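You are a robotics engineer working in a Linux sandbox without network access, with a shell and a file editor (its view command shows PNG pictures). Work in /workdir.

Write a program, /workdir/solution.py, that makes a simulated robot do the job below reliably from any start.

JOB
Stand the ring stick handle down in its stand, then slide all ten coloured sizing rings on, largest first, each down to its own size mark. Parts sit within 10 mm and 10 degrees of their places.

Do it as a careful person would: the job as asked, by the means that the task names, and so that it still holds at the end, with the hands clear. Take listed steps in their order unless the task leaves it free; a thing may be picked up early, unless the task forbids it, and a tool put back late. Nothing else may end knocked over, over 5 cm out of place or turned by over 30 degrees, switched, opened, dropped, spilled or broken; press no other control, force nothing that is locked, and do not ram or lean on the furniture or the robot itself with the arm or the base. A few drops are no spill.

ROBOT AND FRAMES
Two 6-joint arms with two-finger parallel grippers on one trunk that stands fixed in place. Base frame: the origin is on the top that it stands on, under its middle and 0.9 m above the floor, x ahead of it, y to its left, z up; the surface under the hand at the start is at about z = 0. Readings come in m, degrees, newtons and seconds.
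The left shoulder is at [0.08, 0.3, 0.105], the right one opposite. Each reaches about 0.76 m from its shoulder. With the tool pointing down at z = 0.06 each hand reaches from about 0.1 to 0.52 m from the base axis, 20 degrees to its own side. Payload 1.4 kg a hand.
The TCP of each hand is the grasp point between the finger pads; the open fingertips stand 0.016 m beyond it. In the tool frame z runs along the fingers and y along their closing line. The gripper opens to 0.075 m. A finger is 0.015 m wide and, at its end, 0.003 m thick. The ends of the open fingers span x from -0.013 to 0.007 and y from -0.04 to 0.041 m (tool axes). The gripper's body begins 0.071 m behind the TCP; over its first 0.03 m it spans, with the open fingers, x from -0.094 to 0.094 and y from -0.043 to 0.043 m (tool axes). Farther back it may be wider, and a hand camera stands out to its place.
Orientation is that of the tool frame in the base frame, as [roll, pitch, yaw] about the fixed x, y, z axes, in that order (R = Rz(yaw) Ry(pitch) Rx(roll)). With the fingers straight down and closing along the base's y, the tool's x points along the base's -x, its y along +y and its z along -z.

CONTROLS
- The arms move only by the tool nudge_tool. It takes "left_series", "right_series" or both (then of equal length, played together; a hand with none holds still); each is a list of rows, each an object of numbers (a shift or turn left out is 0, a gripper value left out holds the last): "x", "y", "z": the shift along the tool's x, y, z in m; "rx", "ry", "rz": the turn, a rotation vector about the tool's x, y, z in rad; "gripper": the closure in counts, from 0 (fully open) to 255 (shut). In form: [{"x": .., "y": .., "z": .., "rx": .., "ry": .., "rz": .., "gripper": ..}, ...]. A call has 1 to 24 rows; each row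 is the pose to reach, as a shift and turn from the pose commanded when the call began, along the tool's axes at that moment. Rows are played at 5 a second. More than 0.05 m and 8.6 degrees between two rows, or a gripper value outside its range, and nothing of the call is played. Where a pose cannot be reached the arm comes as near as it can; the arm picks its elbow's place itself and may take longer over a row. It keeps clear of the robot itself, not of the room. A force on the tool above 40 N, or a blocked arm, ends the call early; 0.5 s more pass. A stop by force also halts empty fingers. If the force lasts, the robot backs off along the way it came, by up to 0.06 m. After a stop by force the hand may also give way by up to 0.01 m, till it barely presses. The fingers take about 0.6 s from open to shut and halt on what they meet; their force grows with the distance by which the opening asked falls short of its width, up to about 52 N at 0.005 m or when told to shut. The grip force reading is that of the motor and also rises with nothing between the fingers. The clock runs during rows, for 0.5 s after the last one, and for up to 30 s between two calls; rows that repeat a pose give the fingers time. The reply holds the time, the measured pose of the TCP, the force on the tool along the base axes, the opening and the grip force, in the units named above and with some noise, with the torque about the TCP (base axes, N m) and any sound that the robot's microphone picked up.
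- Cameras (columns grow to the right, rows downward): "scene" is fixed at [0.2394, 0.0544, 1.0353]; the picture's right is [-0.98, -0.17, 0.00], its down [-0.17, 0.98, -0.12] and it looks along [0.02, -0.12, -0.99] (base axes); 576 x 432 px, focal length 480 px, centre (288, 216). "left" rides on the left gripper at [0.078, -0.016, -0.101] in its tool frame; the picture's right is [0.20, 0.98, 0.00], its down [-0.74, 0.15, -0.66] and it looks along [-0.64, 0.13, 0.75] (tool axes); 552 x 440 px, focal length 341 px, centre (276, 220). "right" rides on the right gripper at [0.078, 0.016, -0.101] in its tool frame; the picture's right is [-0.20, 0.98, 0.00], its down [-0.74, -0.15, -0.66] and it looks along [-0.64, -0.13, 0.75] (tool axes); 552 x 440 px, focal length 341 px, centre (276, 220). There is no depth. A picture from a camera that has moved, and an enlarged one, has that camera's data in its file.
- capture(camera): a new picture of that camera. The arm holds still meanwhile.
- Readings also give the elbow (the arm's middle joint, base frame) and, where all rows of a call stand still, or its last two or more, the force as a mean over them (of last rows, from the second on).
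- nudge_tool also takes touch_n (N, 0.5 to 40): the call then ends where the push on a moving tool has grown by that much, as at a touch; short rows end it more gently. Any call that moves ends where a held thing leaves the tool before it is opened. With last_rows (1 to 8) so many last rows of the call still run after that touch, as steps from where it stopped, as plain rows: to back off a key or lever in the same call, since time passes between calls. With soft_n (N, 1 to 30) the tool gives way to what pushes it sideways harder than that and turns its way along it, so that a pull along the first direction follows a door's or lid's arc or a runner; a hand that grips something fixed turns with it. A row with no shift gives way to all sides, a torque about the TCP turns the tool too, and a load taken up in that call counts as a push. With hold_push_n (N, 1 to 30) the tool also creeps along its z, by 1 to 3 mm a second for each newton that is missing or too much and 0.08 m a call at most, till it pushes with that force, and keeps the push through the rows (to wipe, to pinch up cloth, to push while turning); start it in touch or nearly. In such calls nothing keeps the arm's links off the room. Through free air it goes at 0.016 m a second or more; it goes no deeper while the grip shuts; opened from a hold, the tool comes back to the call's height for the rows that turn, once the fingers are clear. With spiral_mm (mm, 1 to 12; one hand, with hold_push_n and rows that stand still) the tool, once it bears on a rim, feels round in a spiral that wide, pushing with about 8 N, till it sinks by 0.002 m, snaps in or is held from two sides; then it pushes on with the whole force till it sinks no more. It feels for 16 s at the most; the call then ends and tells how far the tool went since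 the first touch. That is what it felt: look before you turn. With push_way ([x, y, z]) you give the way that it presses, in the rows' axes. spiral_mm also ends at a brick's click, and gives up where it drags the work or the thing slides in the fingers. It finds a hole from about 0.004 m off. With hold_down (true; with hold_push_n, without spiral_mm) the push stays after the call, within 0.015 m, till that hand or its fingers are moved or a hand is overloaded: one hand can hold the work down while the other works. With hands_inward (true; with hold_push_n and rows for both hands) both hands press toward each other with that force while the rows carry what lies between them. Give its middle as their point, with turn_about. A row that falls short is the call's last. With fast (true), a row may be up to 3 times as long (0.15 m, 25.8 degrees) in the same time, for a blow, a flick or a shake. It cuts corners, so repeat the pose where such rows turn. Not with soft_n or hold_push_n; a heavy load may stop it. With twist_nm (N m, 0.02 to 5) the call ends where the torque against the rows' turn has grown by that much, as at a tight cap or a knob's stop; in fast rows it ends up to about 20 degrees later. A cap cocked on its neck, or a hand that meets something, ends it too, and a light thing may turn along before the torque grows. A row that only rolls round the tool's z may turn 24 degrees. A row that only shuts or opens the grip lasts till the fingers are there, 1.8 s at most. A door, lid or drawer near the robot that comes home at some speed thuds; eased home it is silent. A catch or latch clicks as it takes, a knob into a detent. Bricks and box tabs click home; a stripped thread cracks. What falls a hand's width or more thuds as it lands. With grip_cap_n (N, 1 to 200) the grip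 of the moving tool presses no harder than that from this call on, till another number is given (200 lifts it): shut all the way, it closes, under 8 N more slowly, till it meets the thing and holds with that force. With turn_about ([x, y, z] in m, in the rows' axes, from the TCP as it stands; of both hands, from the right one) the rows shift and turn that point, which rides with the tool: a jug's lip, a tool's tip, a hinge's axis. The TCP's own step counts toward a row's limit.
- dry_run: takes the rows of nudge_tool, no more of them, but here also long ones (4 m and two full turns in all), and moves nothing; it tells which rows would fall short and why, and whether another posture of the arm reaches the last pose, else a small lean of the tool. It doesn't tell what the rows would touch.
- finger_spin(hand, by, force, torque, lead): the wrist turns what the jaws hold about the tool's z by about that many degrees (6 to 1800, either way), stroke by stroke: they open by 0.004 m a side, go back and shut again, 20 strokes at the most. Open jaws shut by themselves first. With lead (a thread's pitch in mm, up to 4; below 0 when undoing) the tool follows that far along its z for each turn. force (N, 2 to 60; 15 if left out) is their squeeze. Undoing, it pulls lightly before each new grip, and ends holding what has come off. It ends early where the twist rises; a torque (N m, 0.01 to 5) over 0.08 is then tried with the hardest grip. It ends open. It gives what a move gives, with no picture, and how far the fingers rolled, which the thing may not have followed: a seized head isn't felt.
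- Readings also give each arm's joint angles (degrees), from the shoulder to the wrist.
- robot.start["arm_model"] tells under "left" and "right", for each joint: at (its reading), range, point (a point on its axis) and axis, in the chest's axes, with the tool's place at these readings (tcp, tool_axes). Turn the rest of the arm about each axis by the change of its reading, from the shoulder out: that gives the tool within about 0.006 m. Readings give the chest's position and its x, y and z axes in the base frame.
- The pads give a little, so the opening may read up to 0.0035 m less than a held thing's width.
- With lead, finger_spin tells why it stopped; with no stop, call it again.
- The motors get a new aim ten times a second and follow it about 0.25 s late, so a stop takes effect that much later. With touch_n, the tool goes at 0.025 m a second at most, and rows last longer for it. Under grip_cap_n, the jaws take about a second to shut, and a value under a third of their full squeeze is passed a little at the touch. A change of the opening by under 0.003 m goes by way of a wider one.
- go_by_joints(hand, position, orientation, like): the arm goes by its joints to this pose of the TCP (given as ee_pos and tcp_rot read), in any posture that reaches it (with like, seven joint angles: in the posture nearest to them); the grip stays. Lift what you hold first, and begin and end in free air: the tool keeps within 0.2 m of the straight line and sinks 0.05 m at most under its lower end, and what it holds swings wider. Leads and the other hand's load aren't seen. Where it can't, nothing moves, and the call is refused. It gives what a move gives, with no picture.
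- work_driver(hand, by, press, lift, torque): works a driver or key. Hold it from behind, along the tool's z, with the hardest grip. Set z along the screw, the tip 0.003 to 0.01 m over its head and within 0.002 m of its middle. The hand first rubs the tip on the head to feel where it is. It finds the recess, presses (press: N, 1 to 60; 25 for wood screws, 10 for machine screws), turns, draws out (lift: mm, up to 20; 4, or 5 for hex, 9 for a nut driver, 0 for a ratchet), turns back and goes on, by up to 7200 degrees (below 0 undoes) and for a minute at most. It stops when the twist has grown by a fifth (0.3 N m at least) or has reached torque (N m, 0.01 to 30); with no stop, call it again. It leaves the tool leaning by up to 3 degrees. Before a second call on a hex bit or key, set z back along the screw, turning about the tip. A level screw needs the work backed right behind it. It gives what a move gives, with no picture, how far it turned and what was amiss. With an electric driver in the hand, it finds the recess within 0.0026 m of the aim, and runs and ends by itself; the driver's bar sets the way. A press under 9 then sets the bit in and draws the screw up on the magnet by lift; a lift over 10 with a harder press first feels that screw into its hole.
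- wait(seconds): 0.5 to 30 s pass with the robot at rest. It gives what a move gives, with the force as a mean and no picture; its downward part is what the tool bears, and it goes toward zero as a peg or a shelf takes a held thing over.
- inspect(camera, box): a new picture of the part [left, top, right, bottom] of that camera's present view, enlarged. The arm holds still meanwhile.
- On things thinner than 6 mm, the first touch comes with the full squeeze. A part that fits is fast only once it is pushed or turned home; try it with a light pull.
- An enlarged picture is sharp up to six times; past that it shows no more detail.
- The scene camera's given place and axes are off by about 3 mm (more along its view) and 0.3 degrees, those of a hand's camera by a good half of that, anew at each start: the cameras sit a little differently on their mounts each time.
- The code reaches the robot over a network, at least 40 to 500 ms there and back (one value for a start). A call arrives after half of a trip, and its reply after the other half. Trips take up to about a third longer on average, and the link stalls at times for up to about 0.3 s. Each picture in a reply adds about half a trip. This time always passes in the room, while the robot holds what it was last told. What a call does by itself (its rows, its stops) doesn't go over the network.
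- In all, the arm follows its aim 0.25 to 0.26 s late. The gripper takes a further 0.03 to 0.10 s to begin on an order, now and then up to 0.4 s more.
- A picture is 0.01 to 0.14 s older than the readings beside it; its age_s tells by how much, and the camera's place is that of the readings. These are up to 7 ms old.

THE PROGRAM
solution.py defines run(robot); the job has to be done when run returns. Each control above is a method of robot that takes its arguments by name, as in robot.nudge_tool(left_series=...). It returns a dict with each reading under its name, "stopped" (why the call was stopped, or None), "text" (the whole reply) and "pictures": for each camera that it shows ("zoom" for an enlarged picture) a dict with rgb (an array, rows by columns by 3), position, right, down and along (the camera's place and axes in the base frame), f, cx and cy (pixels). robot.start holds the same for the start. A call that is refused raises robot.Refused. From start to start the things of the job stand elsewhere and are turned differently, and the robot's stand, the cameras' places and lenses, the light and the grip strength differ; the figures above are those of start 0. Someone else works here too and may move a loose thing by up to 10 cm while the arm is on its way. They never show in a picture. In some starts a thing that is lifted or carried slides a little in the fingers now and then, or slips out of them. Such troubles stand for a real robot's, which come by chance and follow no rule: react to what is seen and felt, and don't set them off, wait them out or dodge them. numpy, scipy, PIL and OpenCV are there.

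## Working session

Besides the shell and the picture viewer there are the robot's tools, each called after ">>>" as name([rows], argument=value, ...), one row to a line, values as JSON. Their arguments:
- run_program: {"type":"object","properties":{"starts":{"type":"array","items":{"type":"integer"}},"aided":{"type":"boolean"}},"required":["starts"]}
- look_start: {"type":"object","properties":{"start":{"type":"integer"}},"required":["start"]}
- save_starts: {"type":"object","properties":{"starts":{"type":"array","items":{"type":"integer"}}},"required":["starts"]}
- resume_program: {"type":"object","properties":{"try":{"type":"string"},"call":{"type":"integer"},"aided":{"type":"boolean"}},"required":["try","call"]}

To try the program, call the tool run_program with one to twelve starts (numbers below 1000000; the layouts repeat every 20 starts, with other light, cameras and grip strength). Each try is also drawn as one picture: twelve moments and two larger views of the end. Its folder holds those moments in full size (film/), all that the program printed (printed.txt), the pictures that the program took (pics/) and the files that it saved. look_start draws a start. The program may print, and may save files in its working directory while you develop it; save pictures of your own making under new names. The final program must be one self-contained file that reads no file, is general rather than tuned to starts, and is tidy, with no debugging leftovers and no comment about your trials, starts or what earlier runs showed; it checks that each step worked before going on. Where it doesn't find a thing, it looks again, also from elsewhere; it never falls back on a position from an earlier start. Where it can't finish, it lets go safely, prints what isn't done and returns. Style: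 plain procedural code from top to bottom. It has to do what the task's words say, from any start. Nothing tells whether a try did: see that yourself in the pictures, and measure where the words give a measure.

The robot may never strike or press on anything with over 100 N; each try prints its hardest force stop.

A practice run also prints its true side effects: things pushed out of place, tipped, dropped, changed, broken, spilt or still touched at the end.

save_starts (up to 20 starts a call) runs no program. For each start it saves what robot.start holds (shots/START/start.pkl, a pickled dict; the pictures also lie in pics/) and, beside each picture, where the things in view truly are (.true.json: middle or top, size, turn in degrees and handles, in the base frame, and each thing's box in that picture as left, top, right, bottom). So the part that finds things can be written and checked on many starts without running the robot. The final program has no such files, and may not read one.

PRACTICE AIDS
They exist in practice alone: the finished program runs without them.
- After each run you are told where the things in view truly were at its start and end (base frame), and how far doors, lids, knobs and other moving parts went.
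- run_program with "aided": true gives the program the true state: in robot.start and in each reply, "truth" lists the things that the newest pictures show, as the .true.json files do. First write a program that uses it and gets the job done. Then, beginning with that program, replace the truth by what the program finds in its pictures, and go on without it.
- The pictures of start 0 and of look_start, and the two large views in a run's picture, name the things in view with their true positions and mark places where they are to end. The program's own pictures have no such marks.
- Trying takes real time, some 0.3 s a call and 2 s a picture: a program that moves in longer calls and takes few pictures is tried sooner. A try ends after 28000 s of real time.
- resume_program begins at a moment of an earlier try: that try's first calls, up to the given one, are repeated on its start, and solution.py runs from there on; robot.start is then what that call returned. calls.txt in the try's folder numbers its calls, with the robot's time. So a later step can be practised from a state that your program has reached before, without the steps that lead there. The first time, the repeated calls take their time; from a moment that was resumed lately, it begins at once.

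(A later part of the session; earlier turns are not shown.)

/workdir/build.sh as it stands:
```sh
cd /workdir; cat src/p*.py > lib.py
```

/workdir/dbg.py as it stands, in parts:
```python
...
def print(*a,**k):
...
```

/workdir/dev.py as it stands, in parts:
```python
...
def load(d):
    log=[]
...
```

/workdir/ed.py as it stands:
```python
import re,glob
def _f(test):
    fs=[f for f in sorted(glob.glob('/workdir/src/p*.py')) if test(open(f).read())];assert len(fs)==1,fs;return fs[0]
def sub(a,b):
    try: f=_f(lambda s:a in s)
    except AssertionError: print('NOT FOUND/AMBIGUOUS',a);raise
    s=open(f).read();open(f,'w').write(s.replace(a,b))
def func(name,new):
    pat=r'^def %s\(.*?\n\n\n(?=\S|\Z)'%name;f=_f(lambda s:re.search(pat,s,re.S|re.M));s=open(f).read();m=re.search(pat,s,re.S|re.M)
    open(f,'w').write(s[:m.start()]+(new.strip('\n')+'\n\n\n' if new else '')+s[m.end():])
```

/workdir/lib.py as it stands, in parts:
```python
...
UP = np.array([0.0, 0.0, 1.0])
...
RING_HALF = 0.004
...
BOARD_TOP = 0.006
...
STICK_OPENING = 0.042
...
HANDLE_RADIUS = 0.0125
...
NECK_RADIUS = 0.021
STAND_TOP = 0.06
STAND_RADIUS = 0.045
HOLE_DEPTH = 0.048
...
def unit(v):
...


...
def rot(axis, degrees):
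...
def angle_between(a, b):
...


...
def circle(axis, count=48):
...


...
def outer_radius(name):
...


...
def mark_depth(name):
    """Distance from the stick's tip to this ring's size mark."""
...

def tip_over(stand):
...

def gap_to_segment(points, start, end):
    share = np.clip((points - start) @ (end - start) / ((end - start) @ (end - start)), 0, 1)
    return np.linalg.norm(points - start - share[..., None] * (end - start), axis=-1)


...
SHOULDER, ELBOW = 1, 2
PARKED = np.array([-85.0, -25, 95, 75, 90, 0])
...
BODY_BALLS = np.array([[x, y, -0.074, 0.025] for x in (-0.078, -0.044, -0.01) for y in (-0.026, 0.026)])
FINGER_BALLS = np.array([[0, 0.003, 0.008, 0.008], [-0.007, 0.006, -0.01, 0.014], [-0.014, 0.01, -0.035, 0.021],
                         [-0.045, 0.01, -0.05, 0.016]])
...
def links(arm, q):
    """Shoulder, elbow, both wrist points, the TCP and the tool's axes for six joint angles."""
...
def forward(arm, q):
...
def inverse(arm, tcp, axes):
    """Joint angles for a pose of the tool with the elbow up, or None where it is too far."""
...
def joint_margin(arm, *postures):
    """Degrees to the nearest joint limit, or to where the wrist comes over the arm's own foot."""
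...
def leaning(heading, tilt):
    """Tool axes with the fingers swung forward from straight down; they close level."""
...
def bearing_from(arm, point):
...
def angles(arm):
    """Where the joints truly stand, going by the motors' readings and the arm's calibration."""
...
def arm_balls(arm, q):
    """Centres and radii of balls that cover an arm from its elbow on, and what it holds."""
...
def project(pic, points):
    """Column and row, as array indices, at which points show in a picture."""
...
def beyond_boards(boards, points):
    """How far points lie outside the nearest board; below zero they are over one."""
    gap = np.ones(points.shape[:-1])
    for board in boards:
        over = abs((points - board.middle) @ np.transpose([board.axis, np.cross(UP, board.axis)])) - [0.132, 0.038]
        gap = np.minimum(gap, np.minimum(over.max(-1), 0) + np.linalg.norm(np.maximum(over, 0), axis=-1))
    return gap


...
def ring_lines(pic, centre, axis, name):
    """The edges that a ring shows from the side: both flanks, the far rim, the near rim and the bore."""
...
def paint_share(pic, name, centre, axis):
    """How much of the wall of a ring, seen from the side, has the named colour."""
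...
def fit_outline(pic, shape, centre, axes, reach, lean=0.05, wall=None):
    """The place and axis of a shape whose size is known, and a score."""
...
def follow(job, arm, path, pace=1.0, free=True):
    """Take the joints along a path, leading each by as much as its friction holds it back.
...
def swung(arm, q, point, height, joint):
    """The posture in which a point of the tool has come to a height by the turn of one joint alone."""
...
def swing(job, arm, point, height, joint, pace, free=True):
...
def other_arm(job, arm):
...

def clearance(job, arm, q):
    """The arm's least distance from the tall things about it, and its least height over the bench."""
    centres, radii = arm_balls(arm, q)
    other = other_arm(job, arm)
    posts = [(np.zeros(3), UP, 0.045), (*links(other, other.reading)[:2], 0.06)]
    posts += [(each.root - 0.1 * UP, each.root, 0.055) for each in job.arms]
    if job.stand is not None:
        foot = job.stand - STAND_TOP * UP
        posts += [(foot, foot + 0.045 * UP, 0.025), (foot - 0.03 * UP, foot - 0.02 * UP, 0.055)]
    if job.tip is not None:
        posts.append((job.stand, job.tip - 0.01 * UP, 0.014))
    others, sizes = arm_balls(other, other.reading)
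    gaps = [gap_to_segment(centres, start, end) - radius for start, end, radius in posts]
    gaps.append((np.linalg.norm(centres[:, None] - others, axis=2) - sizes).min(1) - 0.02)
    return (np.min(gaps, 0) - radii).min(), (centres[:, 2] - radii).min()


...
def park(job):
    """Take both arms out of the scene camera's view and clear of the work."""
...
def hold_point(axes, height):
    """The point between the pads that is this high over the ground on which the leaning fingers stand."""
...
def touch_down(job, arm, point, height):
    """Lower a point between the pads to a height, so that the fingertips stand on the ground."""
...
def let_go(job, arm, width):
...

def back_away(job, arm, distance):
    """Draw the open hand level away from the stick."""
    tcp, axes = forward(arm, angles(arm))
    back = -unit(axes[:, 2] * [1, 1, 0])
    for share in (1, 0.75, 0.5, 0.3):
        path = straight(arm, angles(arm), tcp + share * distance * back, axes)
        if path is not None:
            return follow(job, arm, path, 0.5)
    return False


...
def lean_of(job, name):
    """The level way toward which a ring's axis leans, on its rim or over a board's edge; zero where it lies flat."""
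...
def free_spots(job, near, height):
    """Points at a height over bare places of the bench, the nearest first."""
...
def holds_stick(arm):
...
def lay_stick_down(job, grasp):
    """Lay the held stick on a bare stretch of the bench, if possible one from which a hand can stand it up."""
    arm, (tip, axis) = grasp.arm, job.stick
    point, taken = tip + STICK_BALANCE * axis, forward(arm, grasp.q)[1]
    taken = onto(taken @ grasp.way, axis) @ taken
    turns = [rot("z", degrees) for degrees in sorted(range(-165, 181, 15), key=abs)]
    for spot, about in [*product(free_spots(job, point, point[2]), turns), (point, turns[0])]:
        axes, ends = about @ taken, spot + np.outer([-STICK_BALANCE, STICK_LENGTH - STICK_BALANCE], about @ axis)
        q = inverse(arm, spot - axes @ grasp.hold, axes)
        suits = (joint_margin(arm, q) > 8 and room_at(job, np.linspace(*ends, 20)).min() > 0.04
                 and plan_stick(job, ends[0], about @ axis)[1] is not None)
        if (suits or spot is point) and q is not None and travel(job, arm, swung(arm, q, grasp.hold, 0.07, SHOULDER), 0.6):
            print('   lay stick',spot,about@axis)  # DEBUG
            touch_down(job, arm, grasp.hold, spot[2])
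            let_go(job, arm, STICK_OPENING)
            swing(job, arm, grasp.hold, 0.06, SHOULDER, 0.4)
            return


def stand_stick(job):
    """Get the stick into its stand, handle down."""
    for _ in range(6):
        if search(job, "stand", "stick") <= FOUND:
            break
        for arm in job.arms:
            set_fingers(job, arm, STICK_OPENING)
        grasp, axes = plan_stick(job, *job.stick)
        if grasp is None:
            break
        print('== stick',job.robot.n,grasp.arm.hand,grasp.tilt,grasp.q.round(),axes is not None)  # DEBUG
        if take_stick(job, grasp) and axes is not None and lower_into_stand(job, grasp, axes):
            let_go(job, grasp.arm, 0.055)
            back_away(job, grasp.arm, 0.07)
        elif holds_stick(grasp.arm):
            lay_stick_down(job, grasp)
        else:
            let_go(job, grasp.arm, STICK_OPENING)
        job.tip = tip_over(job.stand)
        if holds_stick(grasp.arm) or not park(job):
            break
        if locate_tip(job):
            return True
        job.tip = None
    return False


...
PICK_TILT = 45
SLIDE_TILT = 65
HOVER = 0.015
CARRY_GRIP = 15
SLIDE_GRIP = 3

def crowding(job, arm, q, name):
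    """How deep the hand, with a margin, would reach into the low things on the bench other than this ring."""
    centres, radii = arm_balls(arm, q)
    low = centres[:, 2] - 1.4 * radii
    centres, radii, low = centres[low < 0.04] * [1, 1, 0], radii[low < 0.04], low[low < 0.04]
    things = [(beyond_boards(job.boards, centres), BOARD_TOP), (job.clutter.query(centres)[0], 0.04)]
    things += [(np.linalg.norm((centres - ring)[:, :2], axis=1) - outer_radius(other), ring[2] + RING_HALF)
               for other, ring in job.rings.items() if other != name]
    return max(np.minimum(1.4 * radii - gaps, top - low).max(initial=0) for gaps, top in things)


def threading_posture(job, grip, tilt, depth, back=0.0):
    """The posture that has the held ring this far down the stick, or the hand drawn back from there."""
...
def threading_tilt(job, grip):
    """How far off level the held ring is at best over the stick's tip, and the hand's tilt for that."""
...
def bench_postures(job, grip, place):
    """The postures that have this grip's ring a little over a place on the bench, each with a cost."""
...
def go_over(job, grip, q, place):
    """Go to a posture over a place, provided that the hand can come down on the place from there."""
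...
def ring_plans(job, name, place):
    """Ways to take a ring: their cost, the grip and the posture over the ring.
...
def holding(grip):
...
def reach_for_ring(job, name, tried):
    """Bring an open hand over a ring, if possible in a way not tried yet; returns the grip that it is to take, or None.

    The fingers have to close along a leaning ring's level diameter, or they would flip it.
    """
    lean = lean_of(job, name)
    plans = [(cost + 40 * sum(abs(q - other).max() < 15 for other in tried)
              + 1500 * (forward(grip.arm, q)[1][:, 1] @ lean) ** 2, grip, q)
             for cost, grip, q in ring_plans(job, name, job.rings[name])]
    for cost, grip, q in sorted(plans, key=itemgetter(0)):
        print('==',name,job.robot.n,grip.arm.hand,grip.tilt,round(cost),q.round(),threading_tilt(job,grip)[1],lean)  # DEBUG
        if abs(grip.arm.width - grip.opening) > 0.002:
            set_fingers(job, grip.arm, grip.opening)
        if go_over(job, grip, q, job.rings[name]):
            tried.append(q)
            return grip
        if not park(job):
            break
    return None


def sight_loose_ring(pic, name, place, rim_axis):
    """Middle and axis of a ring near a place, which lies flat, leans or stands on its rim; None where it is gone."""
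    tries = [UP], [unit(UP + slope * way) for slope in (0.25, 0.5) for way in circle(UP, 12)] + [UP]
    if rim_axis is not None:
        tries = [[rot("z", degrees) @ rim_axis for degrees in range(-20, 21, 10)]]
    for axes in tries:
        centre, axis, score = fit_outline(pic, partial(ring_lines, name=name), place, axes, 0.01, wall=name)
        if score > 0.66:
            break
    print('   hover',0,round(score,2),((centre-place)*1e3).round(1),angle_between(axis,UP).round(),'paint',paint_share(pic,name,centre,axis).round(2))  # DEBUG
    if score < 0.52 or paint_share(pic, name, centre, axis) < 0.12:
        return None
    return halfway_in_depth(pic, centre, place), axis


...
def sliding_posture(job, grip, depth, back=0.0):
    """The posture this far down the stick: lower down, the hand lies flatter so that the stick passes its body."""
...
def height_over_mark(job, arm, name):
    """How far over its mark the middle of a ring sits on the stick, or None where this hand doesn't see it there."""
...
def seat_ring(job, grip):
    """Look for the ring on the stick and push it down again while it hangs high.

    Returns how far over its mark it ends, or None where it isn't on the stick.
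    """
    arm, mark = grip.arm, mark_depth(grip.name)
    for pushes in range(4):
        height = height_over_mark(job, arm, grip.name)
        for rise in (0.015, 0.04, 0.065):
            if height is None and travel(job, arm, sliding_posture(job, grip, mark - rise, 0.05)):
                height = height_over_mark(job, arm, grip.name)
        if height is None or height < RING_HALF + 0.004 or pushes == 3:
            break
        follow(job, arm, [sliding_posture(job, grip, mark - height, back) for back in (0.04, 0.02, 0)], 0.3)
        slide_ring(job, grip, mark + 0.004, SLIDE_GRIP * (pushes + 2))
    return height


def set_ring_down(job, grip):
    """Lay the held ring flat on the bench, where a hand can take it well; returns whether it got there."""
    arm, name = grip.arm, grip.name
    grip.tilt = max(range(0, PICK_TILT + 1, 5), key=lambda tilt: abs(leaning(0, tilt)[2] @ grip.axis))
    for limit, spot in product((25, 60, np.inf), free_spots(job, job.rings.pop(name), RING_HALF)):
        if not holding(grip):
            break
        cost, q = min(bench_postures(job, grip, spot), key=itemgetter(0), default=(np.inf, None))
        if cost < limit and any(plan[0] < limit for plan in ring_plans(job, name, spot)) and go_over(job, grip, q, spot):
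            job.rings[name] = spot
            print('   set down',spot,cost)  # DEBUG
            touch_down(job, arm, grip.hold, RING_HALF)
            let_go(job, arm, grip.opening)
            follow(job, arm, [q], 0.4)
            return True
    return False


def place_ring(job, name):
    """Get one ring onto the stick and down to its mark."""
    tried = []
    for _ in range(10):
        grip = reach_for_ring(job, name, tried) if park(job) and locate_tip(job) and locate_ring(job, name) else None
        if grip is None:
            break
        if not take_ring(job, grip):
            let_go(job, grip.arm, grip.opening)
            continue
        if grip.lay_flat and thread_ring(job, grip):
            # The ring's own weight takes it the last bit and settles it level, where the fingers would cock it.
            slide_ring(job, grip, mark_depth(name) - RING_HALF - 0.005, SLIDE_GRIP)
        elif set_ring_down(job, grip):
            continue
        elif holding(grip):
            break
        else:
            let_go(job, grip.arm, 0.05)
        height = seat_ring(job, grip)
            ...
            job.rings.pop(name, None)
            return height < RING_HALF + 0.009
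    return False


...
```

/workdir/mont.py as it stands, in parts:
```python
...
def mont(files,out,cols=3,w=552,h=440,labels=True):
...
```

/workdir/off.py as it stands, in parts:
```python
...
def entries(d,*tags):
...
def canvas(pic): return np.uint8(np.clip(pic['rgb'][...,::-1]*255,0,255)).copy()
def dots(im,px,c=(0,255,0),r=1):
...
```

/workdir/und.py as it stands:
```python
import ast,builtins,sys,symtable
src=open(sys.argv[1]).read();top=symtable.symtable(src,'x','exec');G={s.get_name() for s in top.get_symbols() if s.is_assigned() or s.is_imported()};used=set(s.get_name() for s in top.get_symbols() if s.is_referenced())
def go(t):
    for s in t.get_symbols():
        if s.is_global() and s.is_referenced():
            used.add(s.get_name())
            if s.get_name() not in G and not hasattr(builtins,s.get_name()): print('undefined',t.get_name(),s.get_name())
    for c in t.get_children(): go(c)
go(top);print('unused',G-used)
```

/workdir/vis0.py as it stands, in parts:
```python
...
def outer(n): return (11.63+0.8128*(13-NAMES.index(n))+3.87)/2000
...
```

View /workdir/pics/m.png

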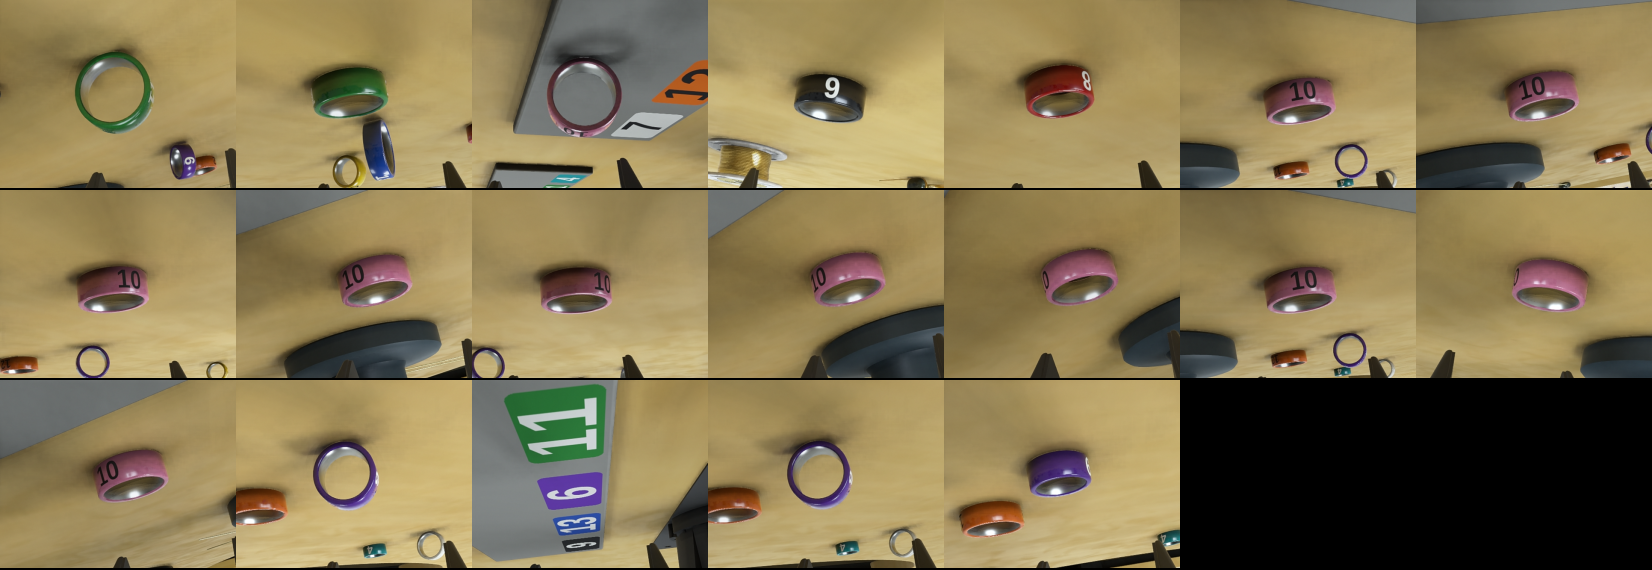

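```bash
cd /workdir && python3 - <<'E'
from ed import *
func('routes','''
def routes(job, arm, start, goal):
    """Runs of postures that lead from one to another, plain ones first; only their ends may come near anything."""
    ends = np.array([start, goal])
    at_ends = np.array([clearance(job, arm, end) for end in ends]) - 0.004
    least = min(joint_margin(arm, *ends) - 0.1, 3)

    def clear(q):
        need = np.vstack([at_ends + np.outer(abs(ends - q).max(1), (0.0006, 0.0004)), (0.032, 0.05)]).min(0)
        return joint_margin(arm, q) > least and (clearance(job, arm, q) >= need).all()

    def free(*path):
        between = [np.linspace(a, b, int(abs(b - a).max() / 3) + 2) for a, b in zip(path, path[1:])]
        return all(map(clear, job.chance.permutation(np.vstack(between))))

    options = [[goal]]
    for tucked in ([-25, 110, 70], [-25, 95, 75], [-42, 112, 75], [-15, 55, 75]):
        first, last = (np.concatenate([end[:1], tucked, end[4:]]) for end in ends)
        options += [[first, goal], [last, goal], [(first + last) / 2, goal], [first, last, goal]]
    for spread in np.linspace(5, 30, 150):
        options.append([*(np.linspace(start, goal, 4)[1:3] + job.chance.normal(0, spread, 6)), goal])
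    options.sort(key=lambda path: np.linalg.norm(np.diff([start, *path], axis=0), axis=1).sum())
    yield from (path for path in options if free(start, *path))
    # Where no plain run is free, short moves branch out from both ends till a straight one joins them.
    trees = [[start]], [[goal]]
    for tree in trees * 300:
        branch = tree[int(len(tree) * job.chance.random() ** 2)]
        q = branch[-1] + job.chance.normal(0, 14, 6)
        if len(branch) < 4 and free(branch[-1], q):
            tree.append([*branch, q])
        out, back = (each[job.chance.integers(len(each))] for each in trees)
        if free(out[-1], back[-1]):
            yield [*out[1:], *back[::-1]]
''')
E
sh build.sh; cat > rt.py <<'E'
from off import *
import sys
for f in sorted(glob.glob('runs/0[23][0-9]_*/'))[:]:
    js=sorted(glob.glob(f+'job[12]??.pk'))
    if not js or f[5:8] not in sys.argv[1]: continue
    job=SimpleNamespace(**pickle.load(open(js[0],'rb')),on_rim={})
    if job.tip is None: continue
    for a in job.arms: a.reading=PARKED.copy();a.width=.04
    o=[f[5:-1]]
    def tr(t,arm,a,b):
        t0=time.time();p=next(routes(job,arm,a,b),None);dt=time.time()-t0
        if p is None or len(p)>3: o.append('%s:%s(%.1fs,c%.0f/%.0f)'%(t,p and len(p),dt,clearance(job,arm,a)[0]*1e3,clearance(job,arm,b)[0]*1e3))
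    for n in job.loose:
        lean=lean_of(job,n)
        P=sorted([(c+1500*(forward(g.arm,q)[1][:,1]@lean)**2,g,q) for c,g,q in ring_plans(job,n,job.rings[n])],key=itemgetter(0))
        c,g,q=P[0]
        if c>40 or lean.any(): o.append('%s%s %d/t%d/gap%d'%(n,'*'*int(lean.any()),c,g.tilt,clearance(job,g.arm,q)[0]*1e3))
        tr(n+'>',g.arm,PARKED,q)
        if threading_tilt(job,g)[0]<18:
            ap=[x for x in (threading_posture(job,g,g.lean,-.024,b) for b in(.04,.02,0)) if joint_margin(g.arm,x)>1 and clearance(job,g.arm,x)[0]>0]
            if not ap: o.append('NOAPPROACH')
            else: tr(n+'>>',g.arm,q,ap[0])
            b=sliding_posture(job,g,mark_depth(n)-.009,.03)
            if joint_margin(g.arm,b)<0: o.append('%s back%d'%(n,joint_margin(g.arm,b)))
            else: tr(n+'<',g.arm,b,PARKED)
            m=joint_margin(g.arm,*[sliding_posture(job,g,d) for d in np.linspace(-.022,mark_depth(n),12)])
            if m<2.5: o.append('%s slide%.1f'%(n,m))
    print(*o,flush=True)
job=SimpleNamespace(**pickle.load(open('runs/037_start65/job356.pk','rb')));a=job.arms[1];q=np.array([41.,12,109,53,89,0]);print(clearance(job,a,q),np.round(next(routes(job,a,q,PARKED))))
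E
OMP_NUM_THREADS=1 timeout 560 python3 rt.py "033" > o1.txt 2>&1 &
OMP_NUM_THREADS=1 timeout 560 python3 rt.py "020 022 029" > o2.txt 2>&1; wait; cat o1.txt o2.txt | cut -c1-420
```

```text
033_start63
033_start65 orange>:4(0.4s,c123/25) black 46/t45/gap55
033_start67 black 42/t45/gap25 purple>:5(0.4s,c119/31)
033_start73 purple* 21/t45/gap39
033_start74 green* 85/t45/gap46
033_start75
033_start76 purple 47/t45/gap28
033_start77
033_start78 black 46/t45/gap40
033_start79
033_start84 black* 65/t25/gap36
(np.float64(0.02809693880592288), np.float64(0.030228011251019447)) [[ 42. -12.  89.  72.  60. -17.]
 [ -0. -24.  84.  79.  60. -17.]
 [-85. -25.  95.  75.  90.   0.]]
020_start42 yellow* 19/t45/gap81
020_start54 green* 75/t45/gap46
Traceback (most recent call last):
  File "/workdir/rt.py", line 16, in <module>
    c,g,q=P[0]
          ~^^^
IndexError: list index out of range
```

```bash
cd /workdir && sed -i "s/        c,g,q=P\[0\]/        if not P: o.append('NOPLAN %s %s stand %s'%(n,job.rings[n],job.stand));continue\n        c,g,q=P[0]/" rt.py; OMP_NUM_THREADS=1 timeout 560 python3 rt.py "022 029" 2>&1 | cut -c1-420
```

```text
022_start48 NOPLAN green [0.413 0.012 0.004] stand [ 0.353 -0.018  0.06 ]
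022_start49 white 107/t45/gap22
022_start50 blue 50/t45/gap42 teal 50/t45/gap33
022_start51
022_start52 teal>:4(0.3s,c128/33)
022_start53 purple* 14/t45/gap37
029_start60 red>:5(0.6s,c128/30)
029_start61
029_start62 blue>:5(0.3s,c120/30) yellow* 21/t45/gap81
029_start71
(np.float64(0.02809693880592288), np.float64(0.030228011251019447)) [[ 42. -12.  89.  72.  60. -17.]
 [ -0. -24.  84.  79.  60. -17.]
 [-85. -25.  95.  75.  90.   0.]]
```

```bash
cd /workdir && grep "== green" runs/022_start48/out.txt; grep "== white" runs/022_start49/out.txt; cat > g1.py <<'E'
from off import *
for f,n in(('runs/022_start48/','green'),('runs/022_start49/','white')):
  job=SimpleNamespace(**pickle.load(open(sorted(glob.glob(f+'job[12]??.pk'))[0],'rb')),on_rim={});place=job.rings[n];print(place,job.stand)
  for tip in (job.tip,None):
   job.tip=tip;print('tip',tip)
   for arm in job.arms:
    arm=copy(arm);arm.width=2*outer_radius(n)+.015
    for tilt in (45,25,10,0,-15,-30):
        hold=hold_point(leaning(0,tilt),RING_HALF);o=[]
        for aside in range(-120,121,20):
            axes=leaning(bearing_from(arm,place)+aside,tilt);q=inverse(arm,place-axes@hold,axes)
            if joint_margin(arm,q)>4: o.append('%4d/%-2d'%(min(clearance(job,arm,x)[0] for x in(q,swung(arm,q,hold,.034,SHOULDER)))*1e3,crowding(job,arm,q,n)*1e3))
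            else: o.append('   -   ')
        print(arm.hand[0],'%3d'%tilt,*o)
E
python3 g1.py
```

```text
== green 252 left 45 58 [  26.   55.   49.   84.   46. -106.] 45
== green 256 left 40 68 [  28.   52.   52.   81.   50. -102.] 45
== white 367 left 45 39 [ 32.  27.  97.  18.  58. -38.] 47
[0.413 0.012 0.004] [ 0.353 -0.018  0.06 ]
tip [ 0.353 -0.018  0.302]
l  45    -       -       1/5    -4/0    -8/0    -9/1   -14/0   -34/0   -54/0   -55/0   -46/0     -       -   
l  25    -       -     -20/0   -11/0   -10/0    -9/0    -5/0   -13/0   -22/0   -29/0   -32/0     -       -   
l  10    -     -31/0   -22/0   -13/0   -10/0   -10/0    -7/0    -1/0   -16/0   -29/0    -7/0     1/0     -   
l   0    -     -42/0   -41/0   -37/0     -       -       -       -       -     -14/0    -2/0     0/0     -   
l -15  -49/0   -39/0     -       -       -       -       -       -       -       -       -       1/8    -5/10
l -30  -20/0   -27/0     -       -       -       -       -       -       -       -       -       2/19   -4/19
r  45    -       -     -14/1   -19/0   -37/0   -58/0   -44/0   -25/0   -15/1   -10/0    -9/0     -       -   
r  25    -     -47/0   -47/0   -50/0   -57/0   -53/0   -44/0   -34/0   -25/0   -19/0   -16/0   -17/0     -   
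r  10    -     -29/0   -29/0   -30/0   -33/0   -36/0   -40/0   -43/0   -45/0   -47/0   -47/0   -48/0     -   
r   0    -     -11/0    -8/0   -13/0   -21/0   -32/0   -44/0   -56/0   -53/0   -47/0   -37/0   -39/0     -   
r -15  -11/0   -10/0    -7/0     -       -       -       -       -       -       -     -11/0   -16/0   -19/0 
r -30  -13/0   -10/0     -       -       -       -       -       -       -       -       -     -16/3   -27/0 
tip None
l  45    -       -       1/5    -4/0    -8/0    -9/1   -14/0   -14/0   -18/0   -10/0   -16/0     -       -   
l  25    -       -      -1/0    -7/0   -10/0    -9/0    -5/0     0/0     6/0    13/0     9/0     -       -   
l  10    -       0/0    -6/0    -7/0   -10/0   -10/0    -7/0    -1/0     5/0    12/0     8/0     1/0     -   
l   0    -     -10/0   -16/0   -11/0     -       -       -       -       -      10/0     6/0     0/0     -   
l -15  -14/0   -27/0     -       -       -       -       -       -       -       -       -       1/8    -5/10
l -30  -20/0   -26/0     -       -       -       -       -       -       -       -       -       2/19   -4/19
r  45    -       -     -14/1   -14/0   -18/0    -9/0   -16/0   -16/0   -15/1   -10/0    -9/0     -       -   
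r  25    -      -9/0    -5/0     0/0     6/0    14/0     9/0     2/0    -4/0    -8/0   -10/0    -8/0     -   
r  10    -     -10/0    -7/0    -1/0     5/0    12/0     8/0     1/0    -5/0    -9/0   -11/0    -9/0     -   
r   0    -     -11/0    -8/0    -2/0     3/0    11/0     6/0     0/0    -6/0   -10/0   -11/0   -12/0     -   
r -15  -11/0   -10/0    -7/0     -       -       -       -       -       -       -     -11/0   -16/0   -19/0 
r -30  -13/0   -10/0     -       -       -       -       -       -       -       -       -     -16/3   -27/0 
[ 0.445 -0.023  0.004] [ 0.365 -0.026  0.06 ]
tip [ 0.365 -0.026  0.302]
l  45    -       -       8/0     4/0     3/0     0/1    -9/1   -40/0   -48/0   -37/0   -33/0     -       -   
l  25    -       -       1/0     3/0     4/0     2/0    -7/0   -17/0   -26/0   -28/0   -34/0     -       -   
l  10    -     -20/0   -19/0   -18/0   -15/0   -11/0    -7/0   -10/0   -18/0     0/0     5/0     5/0     -   
l   0    -     -45/0   -42/0     -       -       -       -       -       -       -      12/0     6/0     -   
l -15  -41/0   -36/0     -       -       -       -       -       -       -       -       -       7/8     3/0 
l -30  -37/0   -18/0     -       -       -       -       -       -       -       -       -       8/25    3/0 
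r  45    -       -     -24/1   -29/1   -46/0   -44/0   -17/0     0/0     3/1     3/0     6/0     -       -   
r  25    -       -     -42/0   -40/0   -35/0   -27/0   -17/0    -8/0     1/0     3/0     4/0     -       -   
r  10    -      -3/0    -3/0    -5/0   -11/0   -18/0   -15/0   -19/0   -23/0   -26/0   -28/0   -28/0     -   
r   0    -       4/0     9/0    13/0     -       -       -       -       -     -48/0   -44/0   -53/0     -   
r -15    2/0     5/10    -       -       -       -       -       -       -       -       -     -27/0   -30/0 
r -30    2/2     6/21    -       -       -       -       -       -       -       -       -     -11/4   -33/4 
tip None
l  45    -       -       8/0     4/0     3/0     0/1    -7/1   -12/0    -3/0   -10/0   -10/0     -       -   
l  25    -       -       5/0     3/0     4/0     7/0    13/0    17/0    13/0    19/0    13/0     -       -   
l  10    -       3/0     5/0     2/0     3/0     6/0    12/0    18/0    25/0    20/0    13/0     7/0     -   
l   0    -      -6/0     3/0     -       -       -       -       -       -       -      12/0     6/0     -   
l -15  -22/0   -18/0     -       -       -       -       -       -       -       -       -       7/8     3/0 
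l -30  -37/0   -18/0     -       -       -       -       -       -       -       -       -       8/25    3/0 
r  45    -       -      -5/1   -12/1    -5/0    -9/0   -11/0     0/0     3/1     3/0     6/0     -       -   
r  25    -       -      12/0    16/0    16/0    14/0    14/0     9/0     5/0     3/0     4/0     -       -   
r  10    -       5/0    10/0    17/0    24/0    21/0    14/0     8/0     4/0     2/0     4/0     4/0     -   
r   0    -       4/0     9/0    15/0     -       -       -       -       -       2/0     3/0    -2/0     -   
r -15    2/0     5/10    -       -       -       -       -       -       -       -       -      -9/0   -25/0 
r -30    2/2     6/21    -       -       -       -       -       -       -       -       -     -11/4   -33/4 
```

```bash
cd /workdir && python3 - <<'E'
from ed import *
sub('''def gap_to_segment(points''','''def beyond_box(over):
    """How far points lie outside a solid, from how far they lie beyond each of its faces; below zero inside it."""
    return np.minimum(over.max(-1), 0) + np.linalg.norm(np.maximum(over, 0), axis=-1)


def gap_to_post(points, top, radius):
    return beyond_box(np.column_stack([np.linalg.norm((points - top)[:, :2], axis=1) - radius, points[:, 2] - top[2]]))


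def gap_to_segment(points''')
sub("np.minimum(gap, np.minimum(over.max(-1), 0) + np.linalg.norm(np.maximum(over, 0), axis=-1))","np.minimum(gap, beyond_box(over))")
func('clearance','''
def clearance(job, arm, q):
    """The arm's least distance from the tall things about it, and its least height over the bench."""
    centres, radii = arm_balls(arm, q)
    other = other_arm(job, arm)
    others, sizes = arm_balls(other, angles(other))
    posts = [(UP, 0.045), (arm.root, 0.055), (other.root, 0.055), (job.stand, NECK_RADIUS), (job.tip, HANDLE_RADIUS)]
    gaps = [gap_to_post(centres, top, radius) for top, radius in posts if top is not None]
    gaps.append(gap_to_segment(centres, other.root, links(other, other.reading)[1]) - 0.06)
    gaps.append((np.linalg.norm(centres[:, None] - others, axis=2) - sizes).min(1) - 0.02)
    return (np.min(gaps, 0) - radii).min(), (centres[:, 2] - radii).min()
''')
sub("arm_balls(other, angles(other))","arm_balls(other, other.reading + other.offsets)")
sub('''    things = [(beyond_boards(job.boards, centres), BOARD_TOP), (job.clutter.query(centres)[0], 0.04)]
''','''    things = [(beyond_boards(job.boards, centres), BOARD_TOP), (job.clutter.query(centres)[0], 0.04),
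              (np.linalg.norm((centres - job.stand)[:, :2], axis=1) - STAND_RADIUS, STAND_TOP - HOLE_DEPTH)]
''')
sub("[[0, 0.003, 0.008, 0.008], [-0.007, 0.006, -0.01, 0.014], [-0.014, 0.01,","[[0, 0.001, 0.008, 0.008], [-0.007, 0.003, -0.01, 0.014], [-0.014, 0.008,")
E
sh build.sh; python3 g1.py | grep -A12 "^tip \["; cat > g2.py <<'E'
from off import *
job=SimpleNamespace(**pickle.load(open('runs/033_start77/job172.pk','rb')),on_rim={});job.rings={};job.boards=[];job.clutter=cKDTree([[5,5,0]])
for st in ([.353,-.018],[.42,.156],[.28,-.09],[.37,.3]):
    job.stand=np.array([*st,.06]);job.tip=tip_over(job.stand);print(st)
    for d in (.059,.067,.08,.1):
        o=[]
        for b in range(0,360,30):
            p=job.stand+rot('z',b)@[d,0,-.056];P=sorted(ring_plans(job,'green',p),key=itemgetter(0))
            if P: c,g,q=P[0];a=copy(g.arm);a.width=g.opening;q0=swung(a,q,g.hold,.004,SHOULDER);o.append('%3d t%2d g%2d c%-2d'%(c,g.tilt,min(clearance(job,a,x)[0] for x in(q,q0))*1e3,crowding(job,a,q0,'green')*1e3))
            else: o.append('      -        ')
        print(d,'|'.join(o))
E
python3 g2.py
```

```text
tip [ 0.353 -0.018  0.302]
l  45    -       -      20/5    11/5     4/9    -1/10   -9/8   -32/3   -52/3   -54/3   -44/3     -       -   
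l  25    -       -     -18/2   -10/7     0/10   -3/10   -3/6   -11/2   -21/2   -28/0   -30/0     -       -   
l  10    -     -29/4   -20/4   -11/7    -8/10   -5/10    0/6     3/4   -15/0   -28/0    -5/0    12/3     -   
l   0    -     -41/5   -40/5   -35/5     -       -       -       -       -     -12/0    -1/0    14/2     -   
l -15  -47/8   -38/8     -       -       -       -       -       -       -       -       -      22/8    22/10
l -30  -19/12  -26/12    -       -       -       -       -       -       -       -       -      31/19   24/19
r  45    -       -      -9/8   -17/3   -35/3   -56/3   -42/3   -24/3   -10/6    -4/10    1/10    -       -   
r  25    -     -46/10  -46/6   -49/2   -56/2   -51/0   -42/0   -32/2   -24/4   -18/9   -16/10  -16/9     -   
r  10    -     -29/10  -29/6   -31/4   -33/0   -37/0   -41/0   -44/3   -47/4   -47/9   -46/10  -46/8     -   
r   0    -      -5/10   -5/7   -11/5   -20/0   -31/0   -42/0   -55/2   -52/6   -46/9   -36/10  -39/7     -   
r -15   -3/10    9/10   20/8     -       -       -       -       -       -       -      -4/10  -10/8   -16/8 
r -30    0/12   15/12    -       -       -       -       -       -       -       -       -      -9/12  -21/12
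--
tip [ 0.365 -0.026  0.302]
l  45    -       -      24/0    17/1    12/3     5/3    -8/3   -39/0   -46/0   -35/0   -31/2     -       -   
l  25    -       -       2/1    14/2    12/2     4/1    -5/0   -15/0   -24/0   -26/0   -33/0     -       -   
l  10    -     -18/0   -18/4   -17/4   -14/3   -10/0    -5/0    -9/0   -16/0     1/0     7/0     7/0     -   
l   0    -     -43/1   -41/5     -       -       -       -       -       -       -      26/0    28/0     -   
l -15  -40/1   -34/7     -       -       -       -       -       -       -       -       -      37/8    26/0 
l -30  -31/8   -16/11    -       -       -       -       -       -       -       -       -      38/25   33/0 
r  45    -       -     -22/3   -28/1   -44/0   -43/0   -15/2    -1/3     9/3    15/3    20/0     -       -   
r  25    -       -     -43/0   -39/0   -33/0   -26/0   -16/0    -6/0     2/2     7/2     8/2     -       -   
r  10    -      -2/0    -2/0    -4/0    -9/0   -16/0   -14/0   -19/0   -23/1   -26/4   -27/4   -28/2     -   
r   0    -      21/0    20/0    14/0     -       -       -       -       -     -47/5   -43/5   -52/3     -   
r -15   21/2    33/10    -       -       -       -       -       -       -       -       -     -25/8   -29/4 
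r -30   27/4    36/21    -       -       -       -       -       -       -       -       -      -8/12  -29/9 
[0.353, -0.018]
0.059 188 t45 g 8 c9 | 44 t45 g22 c0 | 28 t45 g26 c0 | 18 t45 g26 c0 | 10 t45 g26 c0 | 12 t45 g24 c0 | 17 t45 g25 c0 |  9 t45 g25 c0 | 11 t45 g24 c0 | 18 t45 g24 c0 | 28 t45 g24 c0 | 64 t45 g19 c1 
0.067 104 t45 g15 c3 | 33 t45 g24 c0 | 23 t45 g24 c0 | 13 t45 g25 c0 |  6 t45 g30 c0 |  6 t45 g27 c0 | 13 t45 g24 c0 |  5 t45 g28 c0 |  5 t45 g27 c0 | 14 t45 g27 c0 | 23 t45 g26 c0 | 36 t45 g21 c0 
0.08  35 t45 g22 c0 | 25 t45 g26 c0 | 15 t45 g27 c0 |  6 t45 g28 c0 |  6 t45 g42 c0 |  6 t45 g39 c0 |  5 t45 g27 c0 |  5 t45 g40 c0 |  5 t45 g39 c0 |  5 t45 g25 c0 | 15 t45 g25 c0 | 25 t45 g24 c0 
0.1  16 t45 g25 c0 |  9 t45 g27 c0 |  6 t45 g36 c0 |  6 t45 g46 c0 |  6 t45 g61 c0 |  5 t45 g34 c0 |  5 t45 g45 c0 |  5 t45 g59 c0 |  5 t45 g58 c0 |  5 t45 g44 c0 |  5 t45 g33 c0 |  8 t45 g25 c0 
[0.42, 0.156]
0.059       -        |161 t45 g 9 c8 | 37 t45 g23 c0 | 21 t45 g28 c0 | 12 t45 g27 c0 |  3 t45 g27 c0 |  7 t45 g24 c0 | 15 t45 g26 c0 | 24 t45 g25 c0 | 83 t45 g16 c3 |120 t45 g24 c0 |294 t45 g 6 c11
0.067 190 t45 g 5 c7 | 82 t45 g16 c3 | 25 t45 g25 c0 | 15 t45 g25 c0 |  6 t45 g27 c0 |  0 t45 g31 c0 |  1 t45 g25 c0 | 11 t45 g24 c0 | 21 t45 g28 c0 | 34 t45 g23 c0 |115 t45 g27 c0 |186 t45 g13 c3 
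0.08  61 t45 g17 c1 | 27 t45 g23 c0 | 18 t45 g27 c0 |  8 t45 g24 c0 |  0 t45 g29 c0 |  0 t45 g43 c0 |  0 t45 g36 c0 |  3 t45 g26 c0 | 12 t45 g26 c0 | 21 t45 g25 c0 | 35 t45 g22 c0 | 93 t45 g15 c3 
0.1  17 t45 g24 c0 |  9 t45 g26 c0 |  1 t45 g24 c0 |  0 t45 g37 c0 |  0 t45 g47 c0 |  0 t45 g61 c0 |  0 t45 g55 c0 |  0 t45 g41 c0 |  0 t45 g30 c0 |  6 t45 g27 c0 | 13 t45 g25 c0 | 24 t45 g23 c0 
[0.28, -0.09]
0.059 125 t45 g14 c4 | 41 t45 g23 c0 | 31 t45 g24 c0 | 22 t45 g24 c0 | 14 t45 g27 c0 | 23 t45 g24 c0 | 14 t45 g24 c0 |  7 t45 g25 c0 |  9 t45 g23 c0 | 15 t45 g26 c0 | 24 t45 g27 c0 | 78 t45 g18 c2 
0.067  89 t45 g16 c3 | 35 t45 g26 c0 | 26 t45 g26 c0 | 17 t45 g27 c0 | 14 t45 g35 c0 | 17 t45 g26 c0 |  9 t45 g27 c0 |  5 t45 g25 c0 |  6 t45 g27 c0 |  9 t45 g26 c0 | 19 t45 g25 c0 | 36 t45 g20 c0 
0.08  35 t45 g20 c0 | 28 t45 g24 c0 | 19 t45 g24 c0 | 14 t45 g35 c0 | 14 t45 g47 c0 | 10 t45 g24 c0 |  2 t45 g25 c0 |  5 t40 g32 c0 |  6 t40 g25 c0 |  3 t45 g28 c0 | 12 t45 g27 c0 | 21 t45 g26 c0 
0.1  12 t45 g26 c0 | 14 t45 g28 c0 | 14 t45 g40 c0 | 12 t45 g27 c0 |  3 t45 g25 c0 |  0 t45 g32 c0 |  2 t40 g32 c0 |  9 t40 g36 c0 |  9 t40 g37 c0 |  2 t40 g36 c0 |  0 t45 g31 c0 |  5 t45 g24 c0 
[0.37, 0.3]
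0.059       -        |      -        |136 t45 g11 c6 | 37 t45 g21 c0 | 18 t45 g26 c0 | 12 t45 g27 c0 |  9 t45 g22 c0 | 12 t45 g27 c0 | 18 t45 g26 c0 | 37 t45 g25 c0 |133 t45 g12 c6 |      -        
0.067       -        |171 t45 g 6 c6 | 60 t45 g18 c0 | 24 t45 g27 c0 | 15 t45 g28 c0 |  7 t45 g27 c0 |  7 t45 g28 c0 |  7 t45 g27 c0 | 15 t45 g28 c0 | 24 t45 g28 c0 | 58 t45 g18 c1 |168 t45 g 7 c6 
0.08 106 t45 g12 c3 | 49 t45 g19 c0 | 25 t45 g25 c0 | 16 t45 g25 c0 |  6 t45 g26 c0 |  7 t45 g27 c0 |  8 t40 g30 c0 |  5 t40 g26 c0 |  6 t45 g26 c0 | 16 t45 g25 c0 | 25 t45 g25 c0 | 46 t45 g19 c0 
0.1  71 t45 g12 c0 | 15 t45 g26 c0 |  9 t45 g27 c0 |  0 t45 g26 c0 |  1 t45 g38 c0 |  8 t40 g36 c0 | 11 t40 g45 c0 |  8 t40 g39 c0 |  1 t45 g38 c0 |  0 t45 g26 c0 |  9 t45 g27 c0 | 15 t45 g26 c0 
```

```bash
cd /workdir && python3 - <<'E'
from ed import *
sub('''    for pushes in range(4):
        height = height_over_mark(job, arm, grip.name)
''','''    height = np.inf
    for pushes in range(4):
        before, height = height, height_over_mark(job, arm, grip.name)
''')
sub("if height is None or height < RING_HALF + 0.004 or pushes == 3:","if height is None or height < RING_HALF + 0.004 or before - 0.001 < height < SEATED or pushes == 3:")
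sub("return height < RING_HALF + 0.009","return height < SEATED")
sub("HOVER = 0.015\n","HOVER = 0.015\nSEATED = RING_HALF + 0.009\n")
E
sh build.sh; python3 - <<'E'
from off import *
ims=[]
for e in entries('runs/040_start65','hover'):
    if e['rim'] is None: continue
    p=e['pic'];n=e['name']
    for wall in (n,None):
        c,a,s=fit_outline(p,partial(ring_lines,name=n),e['ring'],[rot('z',d)@e['rim'] for d in range(-20,21,10)],.01,wall=wall);print(n,s,(c-e['ring'])*1e3,angle_between(a,e['rim']),paint_share(p,n,c,a))
        im=canvas(p);dots(im,project(p,np.vstack(ring_lines(p,c,a,n)))[::2]);ims.append(im)
mont.mont(ims[:8],'pics/m.png',4,414,330)
E
```

```text
green 0.7932502246768115 [ 0.155 -1.119 -0.939] 0.7346813695014413 0.43042967
green 0.7934948034881686 [ 0.185 -1.141 -0.954] 0.7082333052832267 0.43389112
pink 0.8254441683729032 [ 2.305 -0.39   1.521] 8.490290245051957 0.46850497
pink 0.7676834010687956 [2.035 1.111 1.066] 9.378437979720378 0.44385344
purple 0.4243866385577949 [ 1.659 -3.    -0.931] 16.135920372823637 0.802909
purple 0.7545233838559512 [ 3.253 -0.944 -0.673] 2.5055565526075596 0.34813872
purple 0.5645857411039092 [ 2.627 -0.687 -0.808] 9.135707244373615 0.51049036
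purple 0.7459081825798627 [ 3.098 -0.354 -0.723] 2.905073311351026 0.35205957
```

View /workdir/pics/m.png

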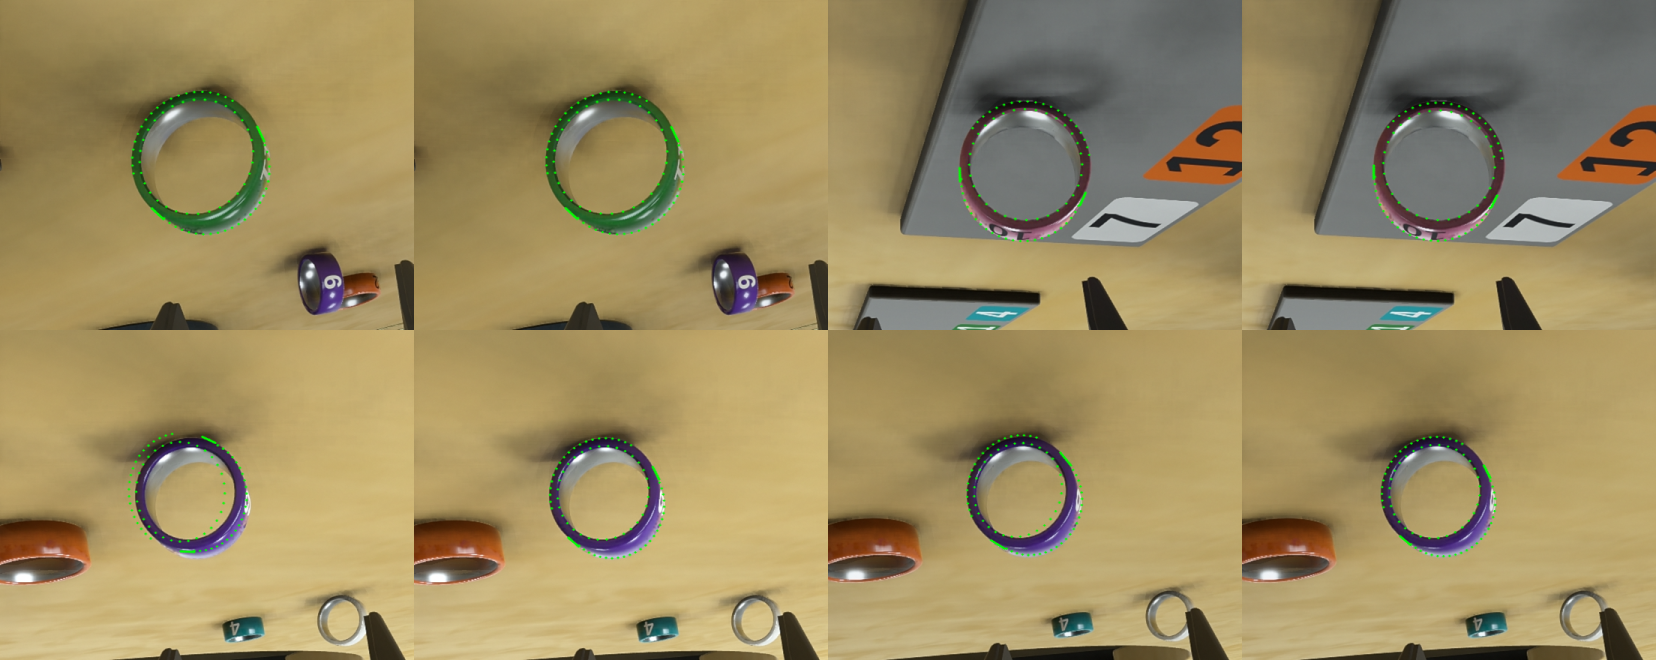

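```bash
cd /workdir && python3 - <<'E'
from ed import *
sub('''    tries = [UP], [unit(UP + slope * way) for slope in (0.25, 0.5) for way in circle(UP, 12)] + [UP]
    if rim_axis is not None:
        tries = [[rot("z", degrees) @ rim_axis for degrees in range(-20, 21, 10)]]
    for axes in tries:
        centre, axis, score = fit_outline(pic, partial(ring_lines, name=name), place, axes, 0.01, wall=name)''',
'''    wall, tries = name, [[UP], [unit(UP + slope * way) for slope in (0.25, 0.5) for way in circle(UP, 12)] + [UP]]
    if rim_axis is not None:
        wall, tries = None, [[rot("z", degrees) @ rim_axis for degrees in range(-20, 21, 10)]]
    for axes in tries:
        centre, axis, score = fit_outline(pic, partial(ring_lines, name=name), place, axes, 0.01, wall=wall)''')
sub('''def back_away(job''','''def lower_and_let_go(job, arm):
    """As a last resort, lower what a hand holds straight down, as far as there is room, and let go of it."""
    tcp, axes = forward(arm, angles(arm))
    for drop in np.arange(0.01, clearance(job, arm, angles(arm))[1] + 0.005, 0.01):
        q = inverse(arm, tcp - drop * UP, axes)
        if joint_margin(arm, q) < 2 or clearance(job, arm, q)[0] < 0.005 or not follow(job, arm, [q], 0.3):
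            break
    let_go(job, arm, STICK_OPENING)


def back_away(job''')
func('set_ring_down','''
def set_ring_down(job, grip):
    """Lay the held ring flat on the bench, where a hand can take it well."""
    arm, name = grip.arm, grip.name
    grip.tilt = max(range(0, PICK_TILT + 1, 5), key=lambda tilt: abs(leaning(0, tilt)[2] @ grip.axis))
    for limit, spot in product((15, 60, np.inf), free_spots(job, job.rings.pop(name), RING_HALF)):
        if not holding(grip):
            let_go(job, arm, grip.opening)
            return
        cost, q = min(bench_postures(job, grip, spot), key=itemgetter(0), default=(np.inf, None))
        if cost < limit and any(plan[0] < limit for plan in ring_plans(job, name, spot)) and go_over(job, grip, q, spot):
            job.rings[name] = spot
            print('   set down',spot,cost)  # DEBUG
            touch_down(job, arm, grip.hold, RING_HALF)
            let_go(job, arm, grip.opening)
            follow(job, arm, [q], 0.4)
            return
    lower_and_let_go(job, arm)
''')
sub('''        elif set_ring_down(job, grip):
            continue
        elif holding(grip):
            break
''','''        elif holding(grip):
            set_ring_down(job, grip)
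            continue
''')
sub('''            swing(job, arm, grasp.hold, 0.06, SHOULDER, 0.4)
            return
''','''            swing(job, arm, grasp.hold, 0.06, SHOULDER, 0.4)
            return
    lower_and_let_go(job, arm)
''')
sub("if holds_stick(grasp.arm) or not park(job):","if not park(job):")
E
sh build.sh; python3 und.py lib.py | grep -v "keep\|TRUTH\| rel"; cat lib.py dbg.py > solution.py
```

```text
undefined run save
unused {'run'}
```

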